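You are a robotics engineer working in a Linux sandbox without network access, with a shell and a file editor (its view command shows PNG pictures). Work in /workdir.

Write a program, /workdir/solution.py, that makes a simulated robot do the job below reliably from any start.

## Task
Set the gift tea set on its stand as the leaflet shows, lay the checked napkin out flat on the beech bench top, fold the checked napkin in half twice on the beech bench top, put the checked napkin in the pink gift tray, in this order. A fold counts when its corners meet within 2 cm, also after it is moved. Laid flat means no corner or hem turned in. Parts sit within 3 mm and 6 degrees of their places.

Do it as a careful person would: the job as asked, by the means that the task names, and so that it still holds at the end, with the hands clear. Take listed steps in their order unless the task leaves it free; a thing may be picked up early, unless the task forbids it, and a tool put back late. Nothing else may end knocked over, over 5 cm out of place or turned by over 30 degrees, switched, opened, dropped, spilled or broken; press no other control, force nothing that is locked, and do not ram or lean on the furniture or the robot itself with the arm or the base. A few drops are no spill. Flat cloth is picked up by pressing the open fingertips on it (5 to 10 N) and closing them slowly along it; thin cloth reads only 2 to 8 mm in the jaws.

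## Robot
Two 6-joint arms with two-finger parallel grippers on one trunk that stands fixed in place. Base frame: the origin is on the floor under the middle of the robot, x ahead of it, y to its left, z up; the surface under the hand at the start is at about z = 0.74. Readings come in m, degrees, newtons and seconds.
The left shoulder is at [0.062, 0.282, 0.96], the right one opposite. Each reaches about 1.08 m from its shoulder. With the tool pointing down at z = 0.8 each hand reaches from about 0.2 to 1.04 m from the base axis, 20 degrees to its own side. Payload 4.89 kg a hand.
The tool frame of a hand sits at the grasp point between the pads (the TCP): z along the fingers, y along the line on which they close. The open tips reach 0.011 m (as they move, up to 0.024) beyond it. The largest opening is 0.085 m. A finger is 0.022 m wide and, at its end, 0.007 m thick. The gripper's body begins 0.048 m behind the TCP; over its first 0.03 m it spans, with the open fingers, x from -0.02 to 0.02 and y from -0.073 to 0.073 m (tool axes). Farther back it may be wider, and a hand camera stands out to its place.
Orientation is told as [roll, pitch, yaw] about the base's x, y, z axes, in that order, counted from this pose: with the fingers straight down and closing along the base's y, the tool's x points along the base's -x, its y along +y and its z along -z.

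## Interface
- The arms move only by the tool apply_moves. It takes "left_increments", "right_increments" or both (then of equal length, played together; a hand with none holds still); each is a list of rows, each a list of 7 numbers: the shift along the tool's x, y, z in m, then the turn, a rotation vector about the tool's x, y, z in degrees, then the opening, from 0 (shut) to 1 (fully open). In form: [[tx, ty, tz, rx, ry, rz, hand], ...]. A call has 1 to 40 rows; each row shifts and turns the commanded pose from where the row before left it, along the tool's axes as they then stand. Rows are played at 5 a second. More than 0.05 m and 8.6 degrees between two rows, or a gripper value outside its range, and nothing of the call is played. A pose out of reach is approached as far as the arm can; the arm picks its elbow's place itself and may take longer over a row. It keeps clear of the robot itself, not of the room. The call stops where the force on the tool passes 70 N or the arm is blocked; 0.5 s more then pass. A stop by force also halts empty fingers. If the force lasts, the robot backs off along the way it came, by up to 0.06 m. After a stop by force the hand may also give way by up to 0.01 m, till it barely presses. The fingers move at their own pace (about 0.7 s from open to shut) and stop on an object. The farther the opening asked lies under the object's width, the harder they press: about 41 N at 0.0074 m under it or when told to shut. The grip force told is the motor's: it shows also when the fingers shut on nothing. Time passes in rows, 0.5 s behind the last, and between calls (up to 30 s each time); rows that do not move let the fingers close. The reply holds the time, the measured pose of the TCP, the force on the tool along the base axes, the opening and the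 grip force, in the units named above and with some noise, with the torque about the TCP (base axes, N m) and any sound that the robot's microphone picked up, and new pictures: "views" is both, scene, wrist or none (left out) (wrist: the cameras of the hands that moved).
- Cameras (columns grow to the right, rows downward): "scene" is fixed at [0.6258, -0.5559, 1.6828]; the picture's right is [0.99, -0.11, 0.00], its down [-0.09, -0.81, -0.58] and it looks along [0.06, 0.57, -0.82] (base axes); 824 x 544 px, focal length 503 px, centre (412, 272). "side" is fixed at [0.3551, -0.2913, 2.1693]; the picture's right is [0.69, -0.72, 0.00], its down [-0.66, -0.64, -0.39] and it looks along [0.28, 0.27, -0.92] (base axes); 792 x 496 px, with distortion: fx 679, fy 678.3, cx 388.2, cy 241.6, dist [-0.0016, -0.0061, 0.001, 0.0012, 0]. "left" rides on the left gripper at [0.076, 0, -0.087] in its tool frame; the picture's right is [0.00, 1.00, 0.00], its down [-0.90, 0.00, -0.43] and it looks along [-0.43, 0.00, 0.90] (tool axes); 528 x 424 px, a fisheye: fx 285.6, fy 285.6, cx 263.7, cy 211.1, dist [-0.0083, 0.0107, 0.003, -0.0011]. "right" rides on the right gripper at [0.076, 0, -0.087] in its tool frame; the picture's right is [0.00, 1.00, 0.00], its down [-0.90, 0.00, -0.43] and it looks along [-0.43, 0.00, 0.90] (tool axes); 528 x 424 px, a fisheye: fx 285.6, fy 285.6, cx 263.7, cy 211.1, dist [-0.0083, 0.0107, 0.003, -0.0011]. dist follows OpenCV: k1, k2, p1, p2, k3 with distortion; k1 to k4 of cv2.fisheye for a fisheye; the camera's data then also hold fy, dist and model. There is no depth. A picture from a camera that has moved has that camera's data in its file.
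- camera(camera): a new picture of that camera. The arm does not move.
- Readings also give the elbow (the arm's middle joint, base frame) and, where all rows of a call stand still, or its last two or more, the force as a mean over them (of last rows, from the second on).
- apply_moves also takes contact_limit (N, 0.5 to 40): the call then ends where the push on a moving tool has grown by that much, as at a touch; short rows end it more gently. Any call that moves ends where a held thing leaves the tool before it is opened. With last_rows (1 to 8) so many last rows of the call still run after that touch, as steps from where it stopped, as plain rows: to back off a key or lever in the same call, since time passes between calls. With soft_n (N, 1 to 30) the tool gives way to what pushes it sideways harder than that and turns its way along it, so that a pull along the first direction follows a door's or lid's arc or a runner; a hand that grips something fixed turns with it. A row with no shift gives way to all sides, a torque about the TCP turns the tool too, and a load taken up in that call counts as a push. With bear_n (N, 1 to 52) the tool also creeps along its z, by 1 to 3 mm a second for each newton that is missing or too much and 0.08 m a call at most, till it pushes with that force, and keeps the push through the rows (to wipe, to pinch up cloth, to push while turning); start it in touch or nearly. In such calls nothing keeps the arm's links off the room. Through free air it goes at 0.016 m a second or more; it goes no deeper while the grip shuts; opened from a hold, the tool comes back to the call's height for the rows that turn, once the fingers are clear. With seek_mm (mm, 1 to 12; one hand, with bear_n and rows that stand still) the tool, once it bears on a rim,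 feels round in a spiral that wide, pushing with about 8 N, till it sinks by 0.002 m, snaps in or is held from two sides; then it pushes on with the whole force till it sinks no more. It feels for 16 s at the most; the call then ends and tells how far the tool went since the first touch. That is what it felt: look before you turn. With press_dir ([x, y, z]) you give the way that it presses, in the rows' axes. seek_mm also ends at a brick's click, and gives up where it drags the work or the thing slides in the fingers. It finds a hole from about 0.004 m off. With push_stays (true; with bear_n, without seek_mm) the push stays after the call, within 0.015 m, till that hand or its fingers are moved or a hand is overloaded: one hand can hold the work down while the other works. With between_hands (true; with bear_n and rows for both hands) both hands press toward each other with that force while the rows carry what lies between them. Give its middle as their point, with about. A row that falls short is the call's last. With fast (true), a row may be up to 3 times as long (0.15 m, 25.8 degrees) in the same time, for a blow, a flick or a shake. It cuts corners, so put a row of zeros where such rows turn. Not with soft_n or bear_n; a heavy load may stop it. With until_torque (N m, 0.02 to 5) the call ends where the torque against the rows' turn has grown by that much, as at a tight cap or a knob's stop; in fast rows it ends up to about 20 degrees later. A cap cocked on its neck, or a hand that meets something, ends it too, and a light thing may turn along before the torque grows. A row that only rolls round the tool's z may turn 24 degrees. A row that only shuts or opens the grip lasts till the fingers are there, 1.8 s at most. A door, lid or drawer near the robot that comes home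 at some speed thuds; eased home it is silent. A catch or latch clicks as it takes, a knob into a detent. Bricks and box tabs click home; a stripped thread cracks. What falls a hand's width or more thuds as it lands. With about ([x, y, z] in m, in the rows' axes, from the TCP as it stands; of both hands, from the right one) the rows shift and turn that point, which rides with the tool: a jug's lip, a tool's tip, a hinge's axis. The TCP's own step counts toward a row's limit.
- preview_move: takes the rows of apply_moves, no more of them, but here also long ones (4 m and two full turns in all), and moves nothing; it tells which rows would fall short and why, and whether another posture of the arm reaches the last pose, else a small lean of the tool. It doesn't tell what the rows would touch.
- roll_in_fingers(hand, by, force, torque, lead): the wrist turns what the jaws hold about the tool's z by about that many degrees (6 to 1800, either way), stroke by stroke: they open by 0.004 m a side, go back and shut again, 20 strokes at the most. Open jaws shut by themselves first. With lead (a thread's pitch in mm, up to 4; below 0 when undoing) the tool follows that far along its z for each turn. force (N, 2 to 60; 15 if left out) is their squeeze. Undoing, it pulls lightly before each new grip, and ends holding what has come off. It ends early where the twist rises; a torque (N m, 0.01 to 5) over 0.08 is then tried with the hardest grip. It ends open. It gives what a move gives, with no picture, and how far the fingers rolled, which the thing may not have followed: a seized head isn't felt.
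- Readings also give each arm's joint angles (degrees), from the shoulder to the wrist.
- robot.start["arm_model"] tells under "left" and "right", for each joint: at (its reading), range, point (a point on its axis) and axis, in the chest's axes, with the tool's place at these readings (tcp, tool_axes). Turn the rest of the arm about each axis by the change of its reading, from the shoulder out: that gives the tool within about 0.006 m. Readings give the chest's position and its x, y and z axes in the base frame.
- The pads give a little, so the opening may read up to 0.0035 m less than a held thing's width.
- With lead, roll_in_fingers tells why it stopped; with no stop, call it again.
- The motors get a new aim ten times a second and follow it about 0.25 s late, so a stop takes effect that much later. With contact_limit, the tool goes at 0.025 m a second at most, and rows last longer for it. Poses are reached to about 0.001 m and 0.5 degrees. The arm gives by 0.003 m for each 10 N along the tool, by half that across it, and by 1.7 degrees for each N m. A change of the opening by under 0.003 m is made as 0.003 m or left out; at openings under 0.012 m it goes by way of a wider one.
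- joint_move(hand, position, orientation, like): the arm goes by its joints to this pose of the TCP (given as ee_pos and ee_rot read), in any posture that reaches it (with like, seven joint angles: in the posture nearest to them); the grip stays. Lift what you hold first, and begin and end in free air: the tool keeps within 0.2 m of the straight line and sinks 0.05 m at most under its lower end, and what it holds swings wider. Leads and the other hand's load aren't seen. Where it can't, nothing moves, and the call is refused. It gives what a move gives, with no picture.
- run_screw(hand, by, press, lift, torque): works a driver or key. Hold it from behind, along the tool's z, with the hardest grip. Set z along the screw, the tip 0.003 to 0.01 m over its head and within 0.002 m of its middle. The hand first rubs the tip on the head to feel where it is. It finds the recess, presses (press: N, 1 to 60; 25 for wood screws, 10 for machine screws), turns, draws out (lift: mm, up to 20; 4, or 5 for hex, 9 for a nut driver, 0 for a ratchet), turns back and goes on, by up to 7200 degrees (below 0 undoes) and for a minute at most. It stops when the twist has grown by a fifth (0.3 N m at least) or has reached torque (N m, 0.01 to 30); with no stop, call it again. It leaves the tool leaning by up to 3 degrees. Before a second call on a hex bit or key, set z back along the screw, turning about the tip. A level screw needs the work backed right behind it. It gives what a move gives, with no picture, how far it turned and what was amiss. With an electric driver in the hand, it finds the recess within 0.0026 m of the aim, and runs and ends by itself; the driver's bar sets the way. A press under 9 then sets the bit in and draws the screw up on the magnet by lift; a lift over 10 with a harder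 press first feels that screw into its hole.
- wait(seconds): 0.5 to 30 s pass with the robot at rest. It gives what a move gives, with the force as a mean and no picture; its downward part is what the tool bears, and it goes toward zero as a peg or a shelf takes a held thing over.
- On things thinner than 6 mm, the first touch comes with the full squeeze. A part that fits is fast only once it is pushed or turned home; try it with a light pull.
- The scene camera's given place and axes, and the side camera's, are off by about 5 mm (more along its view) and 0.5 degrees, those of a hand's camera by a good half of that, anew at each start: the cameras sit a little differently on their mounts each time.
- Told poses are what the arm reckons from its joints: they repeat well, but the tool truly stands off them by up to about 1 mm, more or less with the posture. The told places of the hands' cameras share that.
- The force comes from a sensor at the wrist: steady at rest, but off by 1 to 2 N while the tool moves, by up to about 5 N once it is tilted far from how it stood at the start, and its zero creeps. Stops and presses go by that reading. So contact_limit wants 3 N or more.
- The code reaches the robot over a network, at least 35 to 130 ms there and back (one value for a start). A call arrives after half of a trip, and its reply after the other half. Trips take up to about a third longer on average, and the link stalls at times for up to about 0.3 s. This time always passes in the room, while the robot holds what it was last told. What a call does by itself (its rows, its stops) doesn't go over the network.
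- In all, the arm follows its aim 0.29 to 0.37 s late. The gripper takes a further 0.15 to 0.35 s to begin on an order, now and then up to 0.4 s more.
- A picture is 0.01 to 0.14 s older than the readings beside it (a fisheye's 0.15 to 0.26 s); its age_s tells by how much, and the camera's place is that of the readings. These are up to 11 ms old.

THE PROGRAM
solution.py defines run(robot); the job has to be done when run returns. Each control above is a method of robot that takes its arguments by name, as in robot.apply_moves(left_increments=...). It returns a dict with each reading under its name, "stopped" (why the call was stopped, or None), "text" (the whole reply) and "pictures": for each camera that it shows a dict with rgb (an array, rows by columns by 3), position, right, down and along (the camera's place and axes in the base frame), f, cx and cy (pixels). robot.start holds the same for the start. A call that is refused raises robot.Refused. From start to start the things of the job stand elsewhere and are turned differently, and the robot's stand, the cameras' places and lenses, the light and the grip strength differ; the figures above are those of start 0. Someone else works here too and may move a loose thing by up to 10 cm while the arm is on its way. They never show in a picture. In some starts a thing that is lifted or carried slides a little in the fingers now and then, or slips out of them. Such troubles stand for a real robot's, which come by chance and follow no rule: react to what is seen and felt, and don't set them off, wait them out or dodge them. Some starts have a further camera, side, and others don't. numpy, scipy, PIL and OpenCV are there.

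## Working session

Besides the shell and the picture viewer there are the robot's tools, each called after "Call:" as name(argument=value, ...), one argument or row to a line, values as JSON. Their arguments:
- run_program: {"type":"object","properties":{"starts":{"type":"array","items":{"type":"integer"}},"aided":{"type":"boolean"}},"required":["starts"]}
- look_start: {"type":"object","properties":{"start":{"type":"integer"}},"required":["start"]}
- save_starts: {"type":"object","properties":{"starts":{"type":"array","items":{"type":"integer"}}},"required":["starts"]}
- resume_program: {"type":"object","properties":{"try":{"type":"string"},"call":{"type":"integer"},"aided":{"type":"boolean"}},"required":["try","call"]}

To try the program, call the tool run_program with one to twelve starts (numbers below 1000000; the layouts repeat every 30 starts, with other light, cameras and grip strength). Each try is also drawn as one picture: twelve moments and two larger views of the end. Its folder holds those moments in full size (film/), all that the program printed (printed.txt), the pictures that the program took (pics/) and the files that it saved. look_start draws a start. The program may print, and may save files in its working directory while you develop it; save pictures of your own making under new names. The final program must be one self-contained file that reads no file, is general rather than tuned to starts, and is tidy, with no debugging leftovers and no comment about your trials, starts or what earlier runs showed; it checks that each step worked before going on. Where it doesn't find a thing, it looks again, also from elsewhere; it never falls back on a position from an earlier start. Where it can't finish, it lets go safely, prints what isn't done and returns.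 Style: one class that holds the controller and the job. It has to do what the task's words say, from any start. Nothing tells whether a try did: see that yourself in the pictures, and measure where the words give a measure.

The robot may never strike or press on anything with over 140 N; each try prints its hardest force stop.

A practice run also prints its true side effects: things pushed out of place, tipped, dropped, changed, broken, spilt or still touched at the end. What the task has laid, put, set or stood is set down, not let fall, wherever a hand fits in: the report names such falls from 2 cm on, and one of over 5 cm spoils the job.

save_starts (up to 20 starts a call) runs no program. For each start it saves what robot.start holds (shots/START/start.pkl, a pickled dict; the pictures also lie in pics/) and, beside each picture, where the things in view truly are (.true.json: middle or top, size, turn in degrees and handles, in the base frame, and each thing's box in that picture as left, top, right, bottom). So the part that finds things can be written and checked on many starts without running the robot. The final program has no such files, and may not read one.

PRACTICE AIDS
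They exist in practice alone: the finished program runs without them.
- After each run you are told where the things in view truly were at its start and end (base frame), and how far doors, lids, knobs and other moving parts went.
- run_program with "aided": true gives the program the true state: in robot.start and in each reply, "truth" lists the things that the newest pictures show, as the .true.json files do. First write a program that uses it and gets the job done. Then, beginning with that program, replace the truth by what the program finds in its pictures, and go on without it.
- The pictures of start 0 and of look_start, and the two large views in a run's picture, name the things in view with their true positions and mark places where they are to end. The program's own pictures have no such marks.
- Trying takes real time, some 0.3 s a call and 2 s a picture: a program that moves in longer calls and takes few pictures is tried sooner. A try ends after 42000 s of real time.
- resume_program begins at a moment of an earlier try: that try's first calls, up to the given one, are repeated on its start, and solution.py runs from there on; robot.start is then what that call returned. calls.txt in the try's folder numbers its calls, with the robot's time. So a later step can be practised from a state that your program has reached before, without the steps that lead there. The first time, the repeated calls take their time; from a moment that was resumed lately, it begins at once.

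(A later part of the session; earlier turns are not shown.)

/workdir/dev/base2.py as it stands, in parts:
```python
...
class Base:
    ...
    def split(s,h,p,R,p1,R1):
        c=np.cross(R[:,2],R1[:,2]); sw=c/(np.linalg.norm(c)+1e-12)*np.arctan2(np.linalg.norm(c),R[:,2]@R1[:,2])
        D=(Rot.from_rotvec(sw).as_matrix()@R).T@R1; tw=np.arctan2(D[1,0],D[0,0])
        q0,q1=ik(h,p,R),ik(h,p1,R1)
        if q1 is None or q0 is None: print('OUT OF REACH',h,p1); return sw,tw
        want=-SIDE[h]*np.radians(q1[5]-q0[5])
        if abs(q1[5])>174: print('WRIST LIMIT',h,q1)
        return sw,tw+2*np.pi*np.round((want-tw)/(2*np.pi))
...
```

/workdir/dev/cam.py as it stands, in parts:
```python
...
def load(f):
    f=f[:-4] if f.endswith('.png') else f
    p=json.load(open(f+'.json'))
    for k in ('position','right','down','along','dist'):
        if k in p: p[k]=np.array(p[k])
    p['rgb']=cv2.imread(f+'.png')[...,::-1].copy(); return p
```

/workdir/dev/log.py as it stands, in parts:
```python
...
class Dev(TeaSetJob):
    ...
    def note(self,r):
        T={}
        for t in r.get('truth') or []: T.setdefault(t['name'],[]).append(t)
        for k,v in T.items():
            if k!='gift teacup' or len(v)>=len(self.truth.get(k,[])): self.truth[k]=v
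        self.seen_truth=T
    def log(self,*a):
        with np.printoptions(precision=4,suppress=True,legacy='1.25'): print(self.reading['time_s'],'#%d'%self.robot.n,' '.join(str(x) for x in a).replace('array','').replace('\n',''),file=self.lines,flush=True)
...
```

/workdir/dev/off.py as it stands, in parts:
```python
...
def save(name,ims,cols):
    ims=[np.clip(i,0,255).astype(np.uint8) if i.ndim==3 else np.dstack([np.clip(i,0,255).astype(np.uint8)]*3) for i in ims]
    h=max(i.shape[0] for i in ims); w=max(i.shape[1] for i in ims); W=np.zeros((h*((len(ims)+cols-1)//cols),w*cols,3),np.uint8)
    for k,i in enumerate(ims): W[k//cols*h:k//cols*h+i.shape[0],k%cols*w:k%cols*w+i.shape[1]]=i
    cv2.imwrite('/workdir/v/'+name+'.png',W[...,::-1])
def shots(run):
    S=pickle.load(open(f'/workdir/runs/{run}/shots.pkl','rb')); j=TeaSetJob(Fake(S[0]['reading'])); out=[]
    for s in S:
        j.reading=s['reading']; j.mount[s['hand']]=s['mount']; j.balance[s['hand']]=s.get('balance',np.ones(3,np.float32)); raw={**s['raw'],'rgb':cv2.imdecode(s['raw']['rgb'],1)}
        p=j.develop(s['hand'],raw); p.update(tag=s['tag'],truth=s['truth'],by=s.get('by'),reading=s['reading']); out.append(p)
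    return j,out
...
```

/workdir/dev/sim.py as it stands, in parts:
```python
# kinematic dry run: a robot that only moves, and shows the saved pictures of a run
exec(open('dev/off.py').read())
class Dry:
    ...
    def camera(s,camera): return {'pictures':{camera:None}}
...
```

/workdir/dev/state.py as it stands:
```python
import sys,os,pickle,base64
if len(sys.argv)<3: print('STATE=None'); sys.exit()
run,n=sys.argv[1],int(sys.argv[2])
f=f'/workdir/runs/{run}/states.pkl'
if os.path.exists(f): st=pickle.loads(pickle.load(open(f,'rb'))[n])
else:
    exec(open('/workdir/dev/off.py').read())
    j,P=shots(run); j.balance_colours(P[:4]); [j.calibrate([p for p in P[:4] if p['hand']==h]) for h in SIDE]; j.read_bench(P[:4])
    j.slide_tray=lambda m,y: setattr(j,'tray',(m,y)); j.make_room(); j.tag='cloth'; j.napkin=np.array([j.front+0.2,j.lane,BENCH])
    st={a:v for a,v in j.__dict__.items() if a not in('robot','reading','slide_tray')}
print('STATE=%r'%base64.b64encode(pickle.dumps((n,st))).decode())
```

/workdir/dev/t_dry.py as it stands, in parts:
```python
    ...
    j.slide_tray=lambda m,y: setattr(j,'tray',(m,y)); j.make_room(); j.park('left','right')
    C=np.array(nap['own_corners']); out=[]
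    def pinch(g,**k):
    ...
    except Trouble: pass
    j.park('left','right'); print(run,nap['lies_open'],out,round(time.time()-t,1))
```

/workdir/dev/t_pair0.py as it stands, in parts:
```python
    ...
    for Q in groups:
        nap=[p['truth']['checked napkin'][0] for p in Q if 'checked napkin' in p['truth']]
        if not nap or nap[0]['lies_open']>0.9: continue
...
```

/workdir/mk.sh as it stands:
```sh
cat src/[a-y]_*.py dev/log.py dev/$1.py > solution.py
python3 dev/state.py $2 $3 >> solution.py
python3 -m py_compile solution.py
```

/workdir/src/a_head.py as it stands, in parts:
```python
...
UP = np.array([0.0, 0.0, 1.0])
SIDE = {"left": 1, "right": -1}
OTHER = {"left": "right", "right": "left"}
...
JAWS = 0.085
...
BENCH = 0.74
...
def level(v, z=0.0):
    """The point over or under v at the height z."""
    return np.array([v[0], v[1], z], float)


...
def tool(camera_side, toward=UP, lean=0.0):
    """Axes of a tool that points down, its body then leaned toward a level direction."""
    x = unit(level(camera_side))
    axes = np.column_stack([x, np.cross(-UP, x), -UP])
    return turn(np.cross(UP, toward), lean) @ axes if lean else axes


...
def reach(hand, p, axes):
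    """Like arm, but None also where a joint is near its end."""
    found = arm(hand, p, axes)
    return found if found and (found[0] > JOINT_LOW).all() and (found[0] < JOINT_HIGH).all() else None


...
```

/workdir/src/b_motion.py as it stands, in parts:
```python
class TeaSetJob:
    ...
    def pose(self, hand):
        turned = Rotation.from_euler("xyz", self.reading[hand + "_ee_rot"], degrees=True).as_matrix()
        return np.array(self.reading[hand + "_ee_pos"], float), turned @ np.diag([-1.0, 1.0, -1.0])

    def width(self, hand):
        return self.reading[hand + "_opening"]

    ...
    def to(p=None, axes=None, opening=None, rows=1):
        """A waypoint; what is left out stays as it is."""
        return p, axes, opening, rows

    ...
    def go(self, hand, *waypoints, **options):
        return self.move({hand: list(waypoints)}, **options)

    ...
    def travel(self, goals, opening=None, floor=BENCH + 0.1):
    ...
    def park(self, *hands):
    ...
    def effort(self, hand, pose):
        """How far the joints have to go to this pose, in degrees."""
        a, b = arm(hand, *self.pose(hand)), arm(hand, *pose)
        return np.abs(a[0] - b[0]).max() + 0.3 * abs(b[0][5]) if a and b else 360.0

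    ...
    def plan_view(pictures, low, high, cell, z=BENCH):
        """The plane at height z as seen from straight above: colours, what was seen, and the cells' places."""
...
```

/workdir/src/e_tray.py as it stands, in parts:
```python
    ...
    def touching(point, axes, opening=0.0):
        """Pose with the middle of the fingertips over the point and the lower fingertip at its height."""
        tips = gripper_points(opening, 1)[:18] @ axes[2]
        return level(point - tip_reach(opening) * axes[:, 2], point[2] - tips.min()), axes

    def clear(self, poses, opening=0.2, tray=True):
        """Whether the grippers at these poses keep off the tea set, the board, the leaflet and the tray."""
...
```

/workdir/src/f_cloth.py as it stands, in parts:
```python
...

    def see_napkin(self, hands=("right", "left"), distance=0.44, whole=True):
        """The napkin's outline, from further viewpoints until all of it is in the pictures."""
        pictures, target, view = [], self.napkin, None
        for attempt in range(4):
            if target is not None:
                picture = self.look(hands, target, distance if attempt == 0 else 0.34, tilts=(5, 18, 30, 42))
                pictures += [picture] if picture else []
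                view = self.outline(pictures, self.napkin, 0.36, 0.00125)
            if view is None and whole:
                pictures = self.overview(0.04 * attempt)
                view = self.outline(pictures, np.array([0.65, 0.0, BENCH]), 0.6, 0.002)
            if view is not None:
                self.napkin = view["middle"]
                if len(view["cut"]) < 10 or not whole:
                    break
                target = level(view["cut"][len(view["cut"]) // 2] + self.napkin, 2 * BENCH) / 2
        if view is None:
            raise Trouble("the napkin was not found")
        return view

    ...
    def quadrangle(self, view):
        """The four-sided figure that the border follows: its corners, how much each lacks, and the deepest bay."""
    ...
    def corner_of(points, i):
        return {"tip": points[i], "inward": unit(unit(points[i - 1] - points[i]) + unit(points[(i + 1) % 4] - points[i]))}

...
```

```bash
cd /workdir && cat > dev/t_after.py <<'E'
# pictures from the flat state on, one row per run
exec(open('dev/off.py').read())
import re
ims=[]; N=7
for run in sys.argv[1:]:
    j,P=shots(run); raw=pickle.load(open(f'runs/{run}/shots.pkl','rb'))
    flat=[int(l.split()[1][1:]) for l in open(f'runs/{run}/log.txt') if ' NAP flat' in l]; flat=flat[0]-1 if flat else 0; row=[]
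    for k,p in enumerate(P):
        nap=p['truth'].get('checked napkin')
        if 'see_napkin' in p['by'] and raw[k]['call']>=flat and nap:
            c=np.array(nap[0]['centre']); H=0.17 if nap[0]['lies_open']>0.4 else 0.12; cell=2*H/270
            img,seen,pl=j.plan_view([p],c-H,c+H,cell,BENCH+0.002); img=np.ascontiguousarray(np.clip(img,0,255).astype(np.uint8)[::-1,::-1])
            for o in nap[0]['own_corners']: cv2.circle(img,(int((c[1]+H-o[1])/cell),int((c[0]+H-o[0])/cell)),3,(255,0,0),1)
            cv2.putText(img,'%s #%d'%(run[9:],raw[k]['call']),(5,15),0,0.5,(255,255,0)); row.append(img)
    ims+=(row+[np.zeros((270,270,3))]*N)[:N]
save('seq',ims,N)
E
python3 dev/t_after.py 028_start25 028_start11 028_start8 028_start22
```

```text
(no output)
```

View /workdir/v/seq.png

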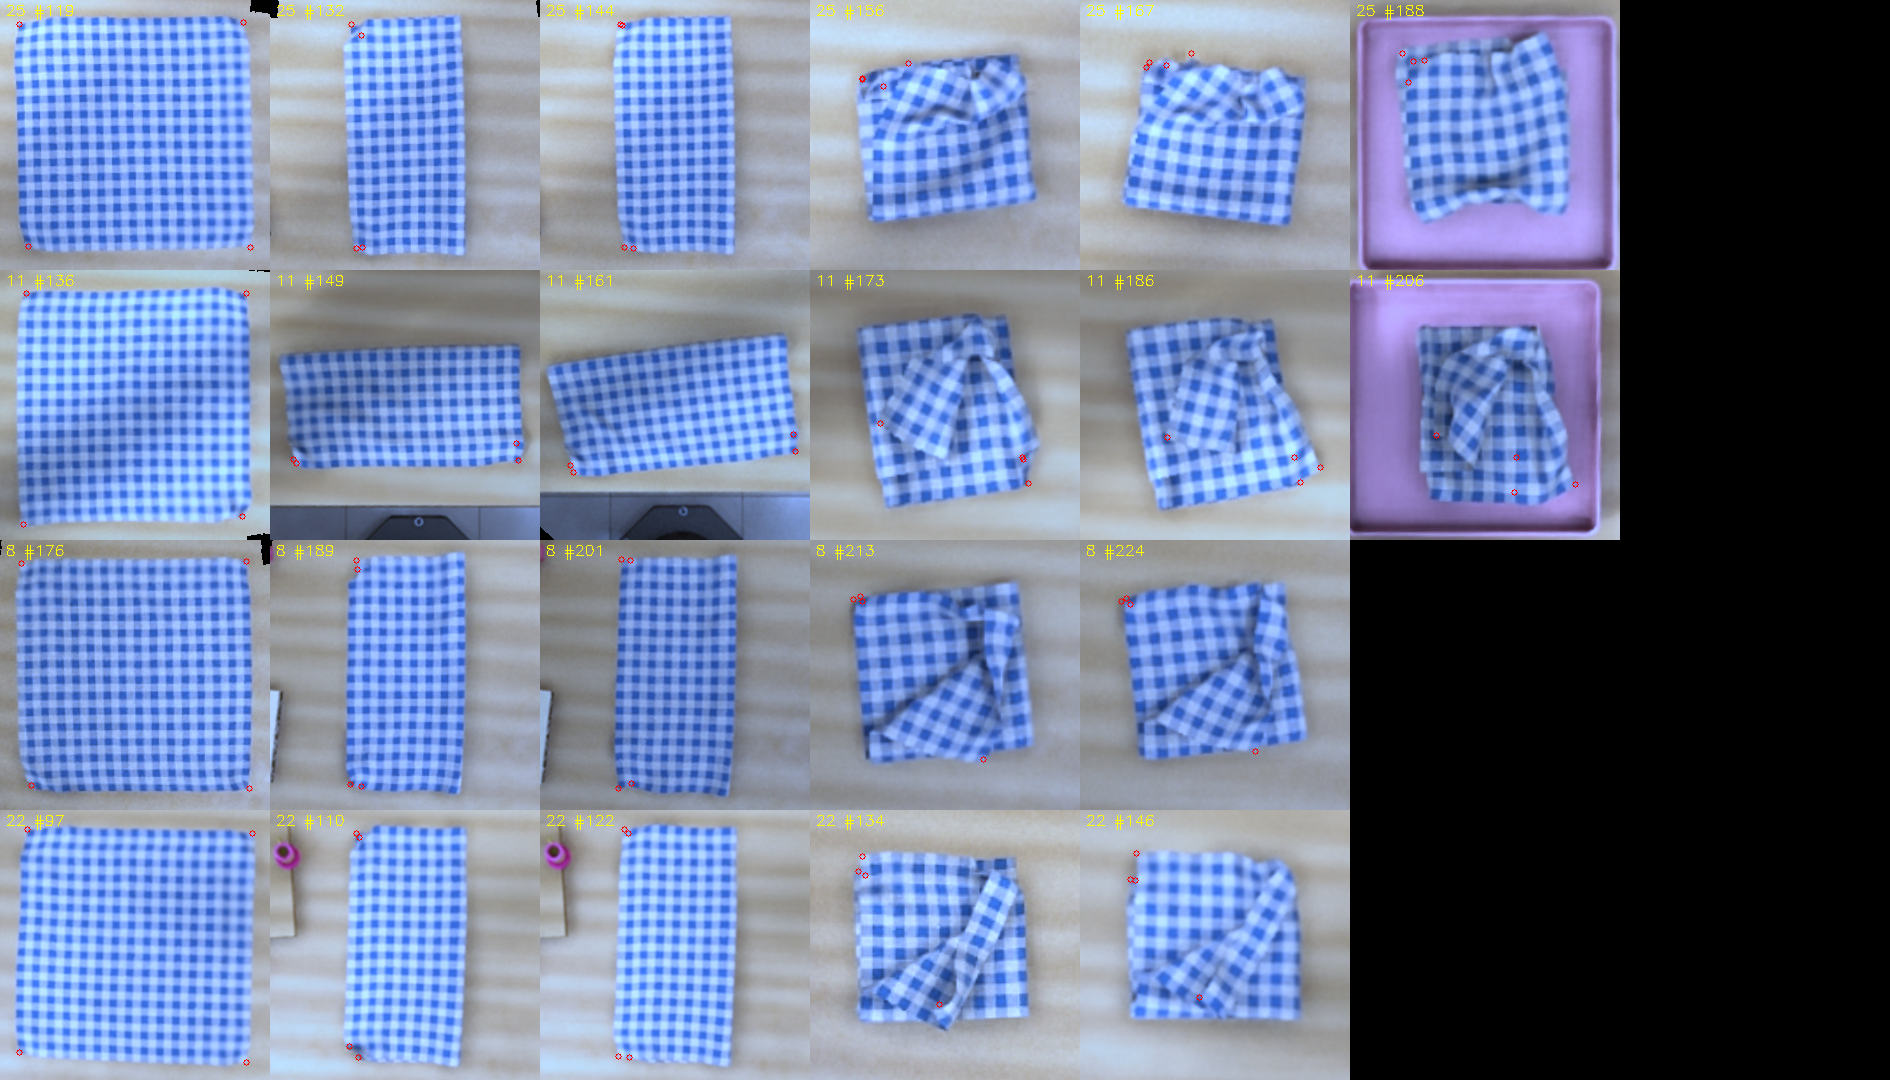

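```bash
cd /workdir && for s in 25 11 8 22 19; do echo $s $(grep -E "pinched" runs/028_start$s/log.txt | sed -E "s/.* (#[0-9]+) pinched/\1/; s/'//g; s/, [0-9.]+\)//g; s/[{}(:]//g; s/left/L/; s/right/R/"); done; grep -E "TROUBLE" runs/028_start19/log.txt | cut -c1-330; python3 dev/t_tips.py 028_start19 8 14 | head -4;  python3 dev/t_tips.py 028_start25 10 16 | head -4; python3 dev/t_tips.py 028_start0 8 14 | head -4
```

```text
25 #25 R 0.0016 #33 L 0.0 #44 L 0.0016, R 0.0019 #87 L 0.0019, R 0.0019 #126 L 0.0024, R 0.0016 #150 L 0.0024, R 0.0019 #183 R 0.0032
11 #25 R 0.0 #35 R 0.0 #43 R 0.0016 #51 L 0.0019 #77 R 0.0024 #85 L 0.0019 #104 L 0.0024, R 0.0019 #143 L 0.0019, R 0.0016 #167 L 0.0019, R 0.0016 #201 R 0.0029
8 #24 R 0.0023 #32 L 0.0021 #66 R 0.0016 #74 L 0.0021 #102 R 0.0021 #110 L 0.0021 #135 L 0.0021, R 0.0021 #183 L 0.0023, R 0.0023 #207 L 0.0021, R 0.0021
22 #24 R 0.002 #32 L 0.002 #59 L 0.002, R 0.002 #104 L 0.0023, R 0.002 #128 L 0.002, R 0.0023
19 #24 R 0.002 #32 L 0.0024 #84 L 0.0012, R 0.0016 #97 R 0.0016 #105 L 0.0 #115 R 0.0024 #128 R 0.0028 #136 L 0.0024 #162 R 0.008 #170 L 0.0024
202.3 #85 TROUBLE a move was stopped: stopped in row 13 (left hand): the held thing left the tool; the commanded pose is now the measured one stopped in row 13 (left hand): the held thing left the tool; the commanded pose is now the measured one , -0.0002, 0.9599]chest axes: [[1.0, 0.0001, -0.0002], [-0.0001, 1.0, 0.0], [0.0002,
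261.1 #105 TROUBLE a pinch came up empty None t_elbow: [0.1569, -0.4191, 1.3739]left joints allow a turn about the tool's z of: [310.0, -30.0]chest position: [0.0, -0.0002, 0.9599]chest axes: [[1.0, 0.0, 0.0], [0.0, 1.0, 0.0], [0.0, 0.0, 1.0]]
299.4 #118 TROUBLE no second corner is in reach None ght_elbow: [0.1549, -0.42, 1.374]left joints allow a turn about the tool's z of: [170.0, -170.0]chest position: [0.0, -0.0002, 0.9599]chest axes: [[1.0, 0.0, 0.0], [0.0, 1.0, 0.0], [0.0, 0.0, 1.0]]
8 in 25 h14 lack18 | in 62 h 1 lack 1 | in 41 h 1 lack45 | in 91 h 4 lack16 0.33 [234. 238. 159. 160.]
10 in  2 h 5 lack 4 | in  8 h12 lack 5 | in 19 h 1 lack18 | in -3 h 4 lack 1 0.98 [292. 292. 295. 289.]
11 in  3 h 5 lack 1 | in  9 h 4 lack10 | in 18 h 1 lack20 | in -1 h 4 lack 0 0.98 [292. 292. 298. 292.]
12 in  2 h 5 lack 2 | in 10 h 4 lack10 | in 16 h 1 lack19 | in -3 h 4 lack 1 0.97 [292. 292. 297. 291.]
10 in  3 h 3 lack 1 | in 14 h 3 lack14 | in 16 h 1 lack23 | in 91 h 1 lack42 0.43 [282.  73. 280. 261.]
13 in  5 h 1 lack 5 | in  4 h 1 lack 5 | in 36 h 1 lack20 | in -2 h 2 lack 1 0.97 [288. 289. 295. 295.]
14 in  4 h 1 lack 4 | in 11 h 1 lack11 | in 36 h 1 lack20 | in -3 h 2 lack 1 0.97 [286. 290. 297. 295.]
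15 in  4 h 1 lack 4 | in 10 h 1 lack11 | in 36 h 1 lack21 | in -4 h 2 lack 1 0.98 [287. 289. 297. 295.]
8 in  8 h16 lack 3 | in 32 h16 lack 4 | in 49 h 1 lack52 | in 72 h 1 lack36 0.38 [277. 242. 108. 211.]
10 in  9 h 1 lack 8 | in  9 h13 lack 4 | in 32 h 1 lack19 | in  0 h 3 lack 1 0.97 [291. 291. 290. 294.]
11 in  8 h 1 lack 8 | in 10 h 4 lack 8 | in 37 h 1 lack22 | in -4 h 3 lack 1 0.97 [294. 290. 294. 291.]
12 in  7 h 1 lack 8 | in 11 h 4 lack 9 | in 37 h 1 lack21 | in -3 h 3 lack 1 0.96 [294. 290. 294. 292.]
```

View /workdir/v/tips.png

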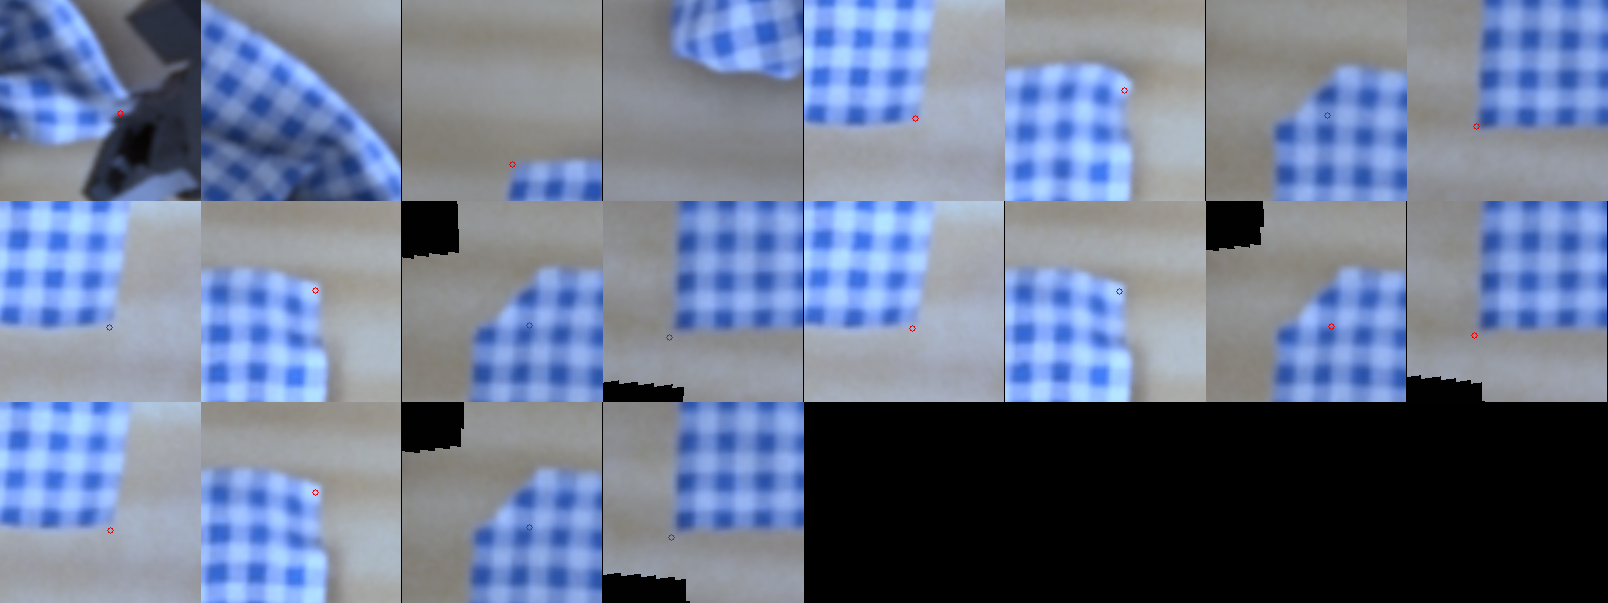

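```bash
cd /workdir && cat > dev/x1.py <<'E'
def tips(j,label,corner,inward):
    j.note(j.robot.camera(camera='scene')); nap=j.seen_truth.get('checked napkin')
    if nap:
        C=np.array(nap[0]['own_corners']); s=np.cross(UP,inward)
        j.log('TIPS',label,[(k,round(1000*(o-corner)@inward),round(1000*(o-corner)@s),round(1000*o[2]-740)) for k,o in enumerate(C) if np.linalg.norm(level(o-corner))<0.12],[j.width(h) for h in SIDE])
def trial(j,corner,inward,outer,inner,lean=0,force=7,still=1.0,rows=4):
    half=(inner-outer)/2; op=2*half/JAWS; ways=[]
    for hand,side in itertools.product(SIDE,(1,-1)):
        axes=tool(side*np.cross(UP,inward),-inward,lean); down=j.touching(level(corner+(outer+half)*inward,BENCH+0.004),axes,op)
        if reach(hand,*down) and j.clear({hand:down}): ways.append((j.effort(hand,down),hand,down))
    _,hand,down=min(ways,key=lambda w:w[0]); j.park(OTHER[hand])
    j.log('TRIAL',hand,outer,inner,lean,force,still)
    j.travel({hand:(down[0]+0.03*UP,down[1])},op,BENCH+0.05); tips(j,'before',corner,inward)
    j.go(hand,j.to(*down,rows=3)); j.go(hand,j.to(rows=5),bear_n=force,push_stays=True); tips(j,'pressed',corner,inward)
    for g in (op*0.62,0.12):
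        d=(j.opening[hand]-g)*JAWS/2*still
        j.go(hand,j.to(j.pose(hand)[0]+d*inward,opening=g,rows=rows//2),j.to(opening=0 if g==0.12 else g),bear_n=force,push_stays=g>0.12); tips(j,'closing',corner,inward)
    j.go(hand,j.to(j.pose(hand)[0]+0.04*UP+0.02*inward,rows=3)); tips(j,'lifted',corner,inward)
    j.go(hand,j.to(j.pose(hand)[0]-0.036*UP-0.02*inward,rows=3),j.to(opening=0.4),j.to(rows=3),j.to(j.pose(hand)[0]+0.02*UP))
def doubles(j):
    v=j.see_napkin(); P=j.quadrangle(v)['points']; C=np.array(j.truth['checked napkin'][0]['own_corners'])
    return P,[i for i in range(4) if np.linalg.norm(C-P[i],axis=1).min()<0.04]
def main(j):
    j.tag='cloth'; P,D=doubles(j)
    for i,args in zip(D,VARIANTS): trial(j,P[i],j.corner_of(P,i)['inward'],**args)
E
cat > dev/x1v.sh <<'E'
# sh dev/x1v.sh RUN CALL 'VARIANTS'
cd /workdir; cp dev/x1.py dev/xx.py; echo "VARIANTS=$3" >> dev/xx.py; sh mk.sh xx $1 $2
E
sh dev/x1v.sh 028_start22 122 '[dict(outer=-0.006,inner=0.036),dict(outer=-0.006,inner=0.036,lean=6)]'
```

```text
(no output)
```

Call:
resume_program(
  try="028_start22",
  call=122,
  aided=true,
)

```text
start 22: the program ran to its end; ended at 341 s after 28 calls; force stops 0; side effects: ts tray was pushed out of place; picture: runs/029_start22/film.png
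truly, at the start (base frame, m): tea set stand middle [0.372, 0.241, 0.747], turned -76.0 degrees; gift teapot middle [0.591, 0.231, 0.777], turned -86.0 degrees; coiled teapot lid middle [0.597, 0.146, 0.759], turned -86.0 degrees; gift teacup middle [0.496, 0.302, 0.764], turned -134.0 degrees; gift teacup middle [0.597, 0.085, 0.764], turned 23.0 degrees; gift teacup middle [0.6, 0.3, 0.764], turned -75.0 degrees; gift teacup middle [0.467, 0.138, 0.752], turned -78.0 degrees; checked napkin middle [0.54, -0.134, 0.76], its own corners [[0.451, -0.153, 0.746], [0.564, -0.163, 0.748], [0.617, -0.162, 0.741], [0.476, -0.044, 0.741]], 26% lying open; beech bench top top [0.68, 0.095, 0.74], turned -90.0 degrees; tray top [0.445, -0.364, 0.744], turned -109.0 degrees; board of tea things middle [0.561, 0.196, 0.746], turned -86.0 degrees; pink gift tray middle [0.445, -0.364, 0.751], turned -109.0 degrees; tea set leaflet middle [0.874, 0.099, 0.873], turned -89.0 degrees
truly, at the end (base frame, m): tea set stand middle [0.372, 0.241, 0.747], turned -76.0 degrees; gift teapot middle [0.591, 0.231, 0.777], turned -86.0 degrees; coiled teapot lid middle [0.597, 0.146, 0.759], turned -86.0 degrees; gift teacup middle [0.496, 0.302, 0.764], turned -134.0 degrees; gift teacup middle [0.597, 0.085, 0.764], turned 23.0 degrees; gift teacup middle [0.6, 0.3, 0.764], turned -75.0 degrees; gift teacup middle [0.467, 0.138, 0.752], turned -78.0 degrees; checked napkin middle [0.485, -0.058, 0.742], its own corners [[0.631, 0.013, 0.745], [0.622, 0.003, 0.744], [0.355, 0.01, 0.759], [0.345, -0.005, 0.741]], 49% lying open; beech bench top top [0.68, 0.095, 0.74], turned -90.0 degrees; tray top [0.851, -0.395, 0.744], turned -90.0 degrees; board of tea things middle [0.561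, 0.196, 0.746], turned -86.0 degrees; tea set leaflet middle [0.874, 0.099, 0.873], turned -89.0 degrees; pink gift tray middle [0.851, -0.395, 0.751], turned -90.0 degrees
```

```bash
cd /workdir; R=$(ls -d runs/* | tail -1); echo $R; grep -E "TIPS|TRIAL|Trace" $R/log.txt | cut -c1-200
```

```text
runs/029_start22
302.0 #125 TRIAL right -0.006 0.036 0 7 1.0
306.4 #127 TIPS before [(2, 10, 1, 4), (3, 19, -10, 6)] [0.0848, 0.0413]
309.7 #130 TIPS pressed [(2, 12, 3, 9), (3, 18, -9, 5)] [0.0848, 0.0416]
311.2 #132 TIPS closing [(2, 13, 4, 7), (3, 15, -8, 2)] [0.0848, 0.0264]
317.5 #134 TIPS closing [(2, 33, 12, 11), (3, 32, -9, 0)] [0.0848, 0.002]
319.1 #136 TIPS lifted [(2, 53, 13, 48), (3, 52, -10, 38)] [0.0848, 0.002]
325.8 #138 TRIAL left -0.006 0.036 6 7 1.0
330.2 #140 TIPS before [(0, 20, -12, 2), (1, 14, -11, 2)] [0.0416, 0.034]
333.5 #143 TIPS pressed [(0, 20, -11, 1), (1, 13, -12, 5)] [0.0422, 0.034]
335.0 #145 TIPS closing [(0, 19, -12, 1), (1, 13, -12, 8)] [0.0277, 0.034]
336.7 #147 TIPS closing [(0, 28, -13, 0), (1, 30, -12, 6)] [0.0017, 0.034]
338.2 #149 TIPS lifted [(0, 19, -12, 5), (1, 51, -12, 42)] [0.0017, 0.034]
```

```bash
cd /workdir && ls && wc -l src/*.py dev/*.py && cat mk.sh && cat src/a_head.py
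```

```text
__pycache__
dev
lg.sh
mk.sh
mont.py
pics
runs
shots
solution.py
src
start0
truth.py
v
   201 src/a_head.py
   237 src/b_motion.py
   145 src/c_scene.py
    56 src/e_tray.py
   500 src/f_cloth.py
    74 dev/base.py
    82 dev/base2.py
    23 dev/cam.py
    14 dev/e1.py
    14 dev/e10.py
    22 dev/e11.py
    26 dev/e2.py
    11 dev/e3.py
    14 dev/e4.py
    18 dev/e5.py
    35 dev/e6.py
    30 dev/e7.py
    17 dev/e8.py
    25 dev/e9.py
    35 dev/kin.py
    48 dev/log.py
    15 dev/m1.py
     4 dev/m2.py
    33 dev/m3.py
    16 dev/m4.py
    21 dev/off.py
    16 dev/sim.py
    11 dev/state.py
    16 dev/t_after.py
    40 dev/t_cal.py
    25 dev/t_dry.py
    38 dev/t_fing.py
    18 dev/t_first.py
    11 dev/t_fold.py
    15 dev/t_fold2.py
    14 dev/t_fold3.py
    15 dev/t_fold4.py
    14 dev/t_home.py
    18 dev/t_load.py
    24 dev/t_mask.py
    32 dev/t_pair.py
    19 dev/t_pair0.py
     8 dev/t_peek.py
    28 dev/t_seat.py
    15 dev/t_seq.py
     7 dev/t_survey.py
    22 dev/t_tips.py
    21 dev/t_why.py
     9 dev/tools.py
    25 dev/x1.py
    26 dev/xx.py
  2203 total
cat src/[a-y]_*.py dev/log.py dev/$1.py > solution.py
python3 dev/state.py $2 $3 >> solution.py
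python3 -m py_compile solution.py
"""Sets the gift tea set on its stand, then lays out, folds and trays the checked napkin."""
import contextlib
import itertools

import cv2
import numpy as np
from scipy.ndimage import gaussian_filter1d, map_coordinates
from scipy.optimize import least_squares, minimize
from scipy.spatial.transform import Rotation

UP = np.array([0.0, 0.0, 1.0])
SIDE = {"left": 1, "right": -1}
OTHER = {"left": "right", "right": "left"}

# The robot: lengths in m, openings as fractions of the widest one.
JAWS = 0.085
TIP = 0.024
CAMERA = np.array([0.076, 0.0, -0.087])
JOINT_LOW = np.array([-165, -42, 16, -60, 22, -170])
JOINT_HIGH = np.array([165, 105, 154, 265, 158, 170])
LINK_RADII = np.array([0.06, 0.06, 0.05, 0.05, 0.05, 0.045, 0.035, 0.035, 0.02])
PAD_EDGES = np.array([[[12.4, 42.6, -21.3], [12.4, 42.6, 1.7]], [[8.9, 43.1, 10.7], [8.9, 47.6, 10.7]],
                      [[-4.6, 42.6, 10.7], [6.4, 42.6, 10.7]]]) / 1000

# The things of the job: half length, half width and height.
BENCH = 0.74
STAND = (0.1, 0.058, 0.014)
BOARD = (0.115, 0.07, 0.013)
TRAY = (0.11, 0.11, 0.022)
NAPKIN = 0.297
GATHER = 0.036
SEATS = np.array([[0.0, 0.0245], [-0.072, -0.0315], [-0.024, -0.0315], [0.024, -0.0315], [0.072, -0.0315]])
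SEAT_RADII = np.array([0.0194, 0.0157, 0.0157, 0.0157, 0.0157])


def unit(v):
    v = np.asarray(v, float)
    return v / (np.linalg.norm(v) + 1e-12)


def level(v, z=0.0):
    """The point over or under v at the height z."""
    return np.array([v[0], v[1], z], float)


def heading(degrees):
    return np.array([np.cos(np.radians(degrees)), np.sin(np.radians(degrees)), 0.0])


def angle(a, b):
    return np.degrees(np.arccos(np.clip(unit(a) @ unit(b), -1, 1)))


def turn(axis, degrees):
    return Rotation.from_rotvec(unit(axis) * np.radians(degrees)).as_matrix()


def swing(a, b):
    """The shortest turn that takes the direction a to b, as a rotation vector."""
    return unit(np.cross(a, b)) * np.radians(angle(a, b))


def tool(camera_side, toward=UP, lean=0.0):
    """Axes of a tool that points down, its body then leaned toward a level direction."""
    x = unit(level(camera_side))
    axes = np.column_stack([x, np.cross(-UP, x), -UP])
    return turn(np.cross(UP, toward), lean) @ axes if lean else axes


def project(picture, points):
    """Pixels at which a hand camera shows the points."""
    q = (points - picture["position"]) @ picture["axes"]
    r = np.hypot(q[..., 0], q[..., 1]) + 1e-12
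    t = np.arctan2(r, q[..., 2])
    k, t2 = picture["dist"], t * t
    scale = t * (1 + t2 * (k[0] + t2 * (k[1] + t2 * (k[2] + t2 * k[3])))) / r
    return q[..., :2] * scale[..., None] * picture["focal"] + picture["centre"]


def tones(image, blur=0.7):
    """Blueness, greenness and brightness of an image in which the beech is grey."""
    red, green, blue = np.log(cv2.GaussianBlur(image, (0, 0), blur) + 4).transpose(2, 0, 1)
    return blue - red, green - red - 0.45 * (blue - red), green


def grown(mask, cells):
    """The mask grown, or below zero shrunk, by so many cells."""
    size = 2 * int(round(abs(cells))) + 1
    disc = cv2.getStructuringElement(cv2.MORPH_ELLIPSE, (size, size))
    return (cv2.dilate if cells > 0 else cv2.erode)(mask.astype(np.uint8), disc) > 0


def blobs(mask, least):
    """The connected parts of a mask that have at least so many cells, largest first."""
    _, labels, stats, _ = cv2.connectedComponentsWithStats(mask.astype(np.uint8))
    areas = stats[1:, cv2.CC_STAT_AREA]
    return [labels == i + 1 for i in np.argsort(-areas) if areas[i] >= least]


def rectangle(points):
    """Middle, yaw and side lengths of the least rectangle round these points of the bench."""
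    middle, sides, yaw = cv2.minAreaRect((points[:, :2] * 1000).astype(np.float32))
    return level(middle) / 1000 + BENCH * UP, yaw, np.array(sides) / 1000


def box_gap(points, place, size):
    """Distance of the points from a box that stands on the bench at place (middle, yaw); below zero inside."""
    local = (points - place[0]) @ turn(UP, place[1])
    out = np.abs(local - [0, 0, size[2] - 1]) - [size[0], size[1], 1]
    return np.linalg.norm(np.maximum(out, 0), axis=-1) + np.minimum(out.max(-1), 0)


def arm(hand, p, axes):
    """Joint angles and link segments of the arm that holds its tool there; None out of reach."""
    side, z = SIDE[hand], axes[:, 2]
    base, wrist = np.array([0.06, 0.42 * side, 0.96]), p - 0.242 * z
    w = wrist - base
    radius = np.hypot(w[0], w[1])
    if radius < 0.15:
        return None
    pan = np.arctan2(w[1], w[0]) + side * np.arcsin(0.134 / radius)
    out = np.array([np.cos(pan), np.sin(pan), 0.0])
    inward = side * np.array([out[1], -out[0], 0.0])
    bend = unit(np.cross(inward, z)) * side
    u, v = w @ out - 0.1 * bend @ out, w[2] - 0.1 * bend[2]
    cosine = (u * u + v * v - 0.425 ** 2 - 0.392 ** 2) / (2 * 0.425 * 0.392)
    if abs(cosine) > 0.99:
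        return None
    elbow = np.arccos(cosine)
    shoulder = np.arctan2(u, v) - np.arctan2(0.392 * np.sin(elbow), 0.425 + 0.392 * cosine)
    joints = np.degrees([-side * pan, shoulder, elbow, shoulder + elbow + np.arctan2(bend[2], bend @ out),
                         np.arccos(z @ inward), side * np.arctan2(-axes[:, 1] @ bend, -axes[:, 0] @ bend)])
    joints[3] = (joints[3] + 76) % 360 - 76
    knee, cuff = base + 0.425 * (np.sin(shoulder) * out + np.cos(shoulder) * UP), base + u * out + v * UP
    links = [(base + 0.138 * inward, knee + 0.138 * inward), (knee + 0.16 * inward, knee), (knee, cuff),
             (cuff, cuff + 0.134 * inward), (wrist - 0.1 * bend, wrist), (wrist, p - 0.1 * z),
             (p + axes @ CAMERA, p + axes @ [-0.04, 0, -0.1]),
             (p + axes @ [0, -0.04, -0.05], p + axes @ [0, 0.04, -0.05]), (p - 0.05 * z, p)]
    return joints, np.array(links)


def link_points(links):
    steps = np.linspace(0, 1, 7)[None, :, None]
    return (links[:, :1] + (links[:, 1:] - links[:, :1]) * steps).reshape(-1, 3), np.repeat(LINK_RADII, 7)


def arm_gap(links, others):
    (a, ra), (b, rb) = link_points(links), link_points(others)
    return (np.linalg.norm(a[:, None] - b, axis=-1) - ra[:, None] - rb).min()


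def reach(hand, p, axes):
    """Like arm, but None also where a joint is near its end."""
    found = arm(hand, p, axes)
    return found if found and (found[0] > JOINT_LOW).all() and (found[0] < JOINT_HIGH).all() else None


def tip_reach(opening):
    return np.interp(opening, [0, 0.15, 0.3, 0.45, 0.6, 0.8, 1], [23.9, 24.4, 23.7, 22.8, 20.7, 16.7, 10.9]) / 1000


def gripper_sections(opening):
    """Cross-sections of one finger and its links: inner y, outer y, half width in x, z (tool axes)."""
    a, z = opening * JAWS / 2, tip_reach(opening)
    return np.array([[a, a + 0.008, 0.011, z], [a, a + 0.009, 0.011, z - 0.02], [a, a + 0.014, 0.011, z - 0.037],
                     [a, a + 0.031, 0.0135, z - 0.045], [a * 0.7, a + 0.033, 0.0195, z - 0.056],
                     [0, 0.06 + 0.013 * opening, 0.02, -0.062], [0, 0.05, 0.038, -0.08], [0, 0.045, 0.045, -0.2]])


def gripper_points(opening, spacing=0.006):
    """Points on the gripper and on its camera, in tool axes."""
    sections, points = gripper_sections(opening), []
    for a, b in zip(sections, sections[1:]):
        for t in np.linspace(0, 1, min(5, 2 + int((a[3] - b[3]) / spacing)))[:-1]:
            inner, outer, half, z = a + t * (b - a)
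            points += [(x * half, s * y, z) for x in (-1, 0, 1) for y in np.linspace(inner, outer, 3) for s in (-1, 1)]
    box = CAMERA + np.array(list(itertools.product((-0.015, 0.02), (-0.022, 0, 0.022), (-0.03, 0.01))))
    return np.vstack([points, box])


def between(hand, start, goal, fractions):
    """Poses on the way from start to goal; the tool rolls the way its last joint can go."""
    (p, axes), (p1, axes1) = start, goal
    tilt, roll = turns(hand, start, goal)
    return [(p + f * (p1 - p), Rotation.from_rotvec(tilt * f).as_matrix() @ axes @ turn(UP, roll * f))
            for f in fractions]


def turns(hand, start, goal):
    tilt = swing(start[1][:, 2], goal[1][:, 2])
    rest = (Rotation.from_rotvec(tilt).as_matrix() @ start[1]).T @ goal[1]
    roll = np.degrees(np.arctan2(rest[1, 0], rest[0, 0]))
    a, b = arm(hand, *start), arm(hand, *goal)
    if a and b:
        roll += 360 * np.round((SIDE[hand] * (a[0][5] - b[0][5]) - roll) / 360)
    return tilt, roll


class Trouble(Exception):
    """A step could not be done as planned."""
```

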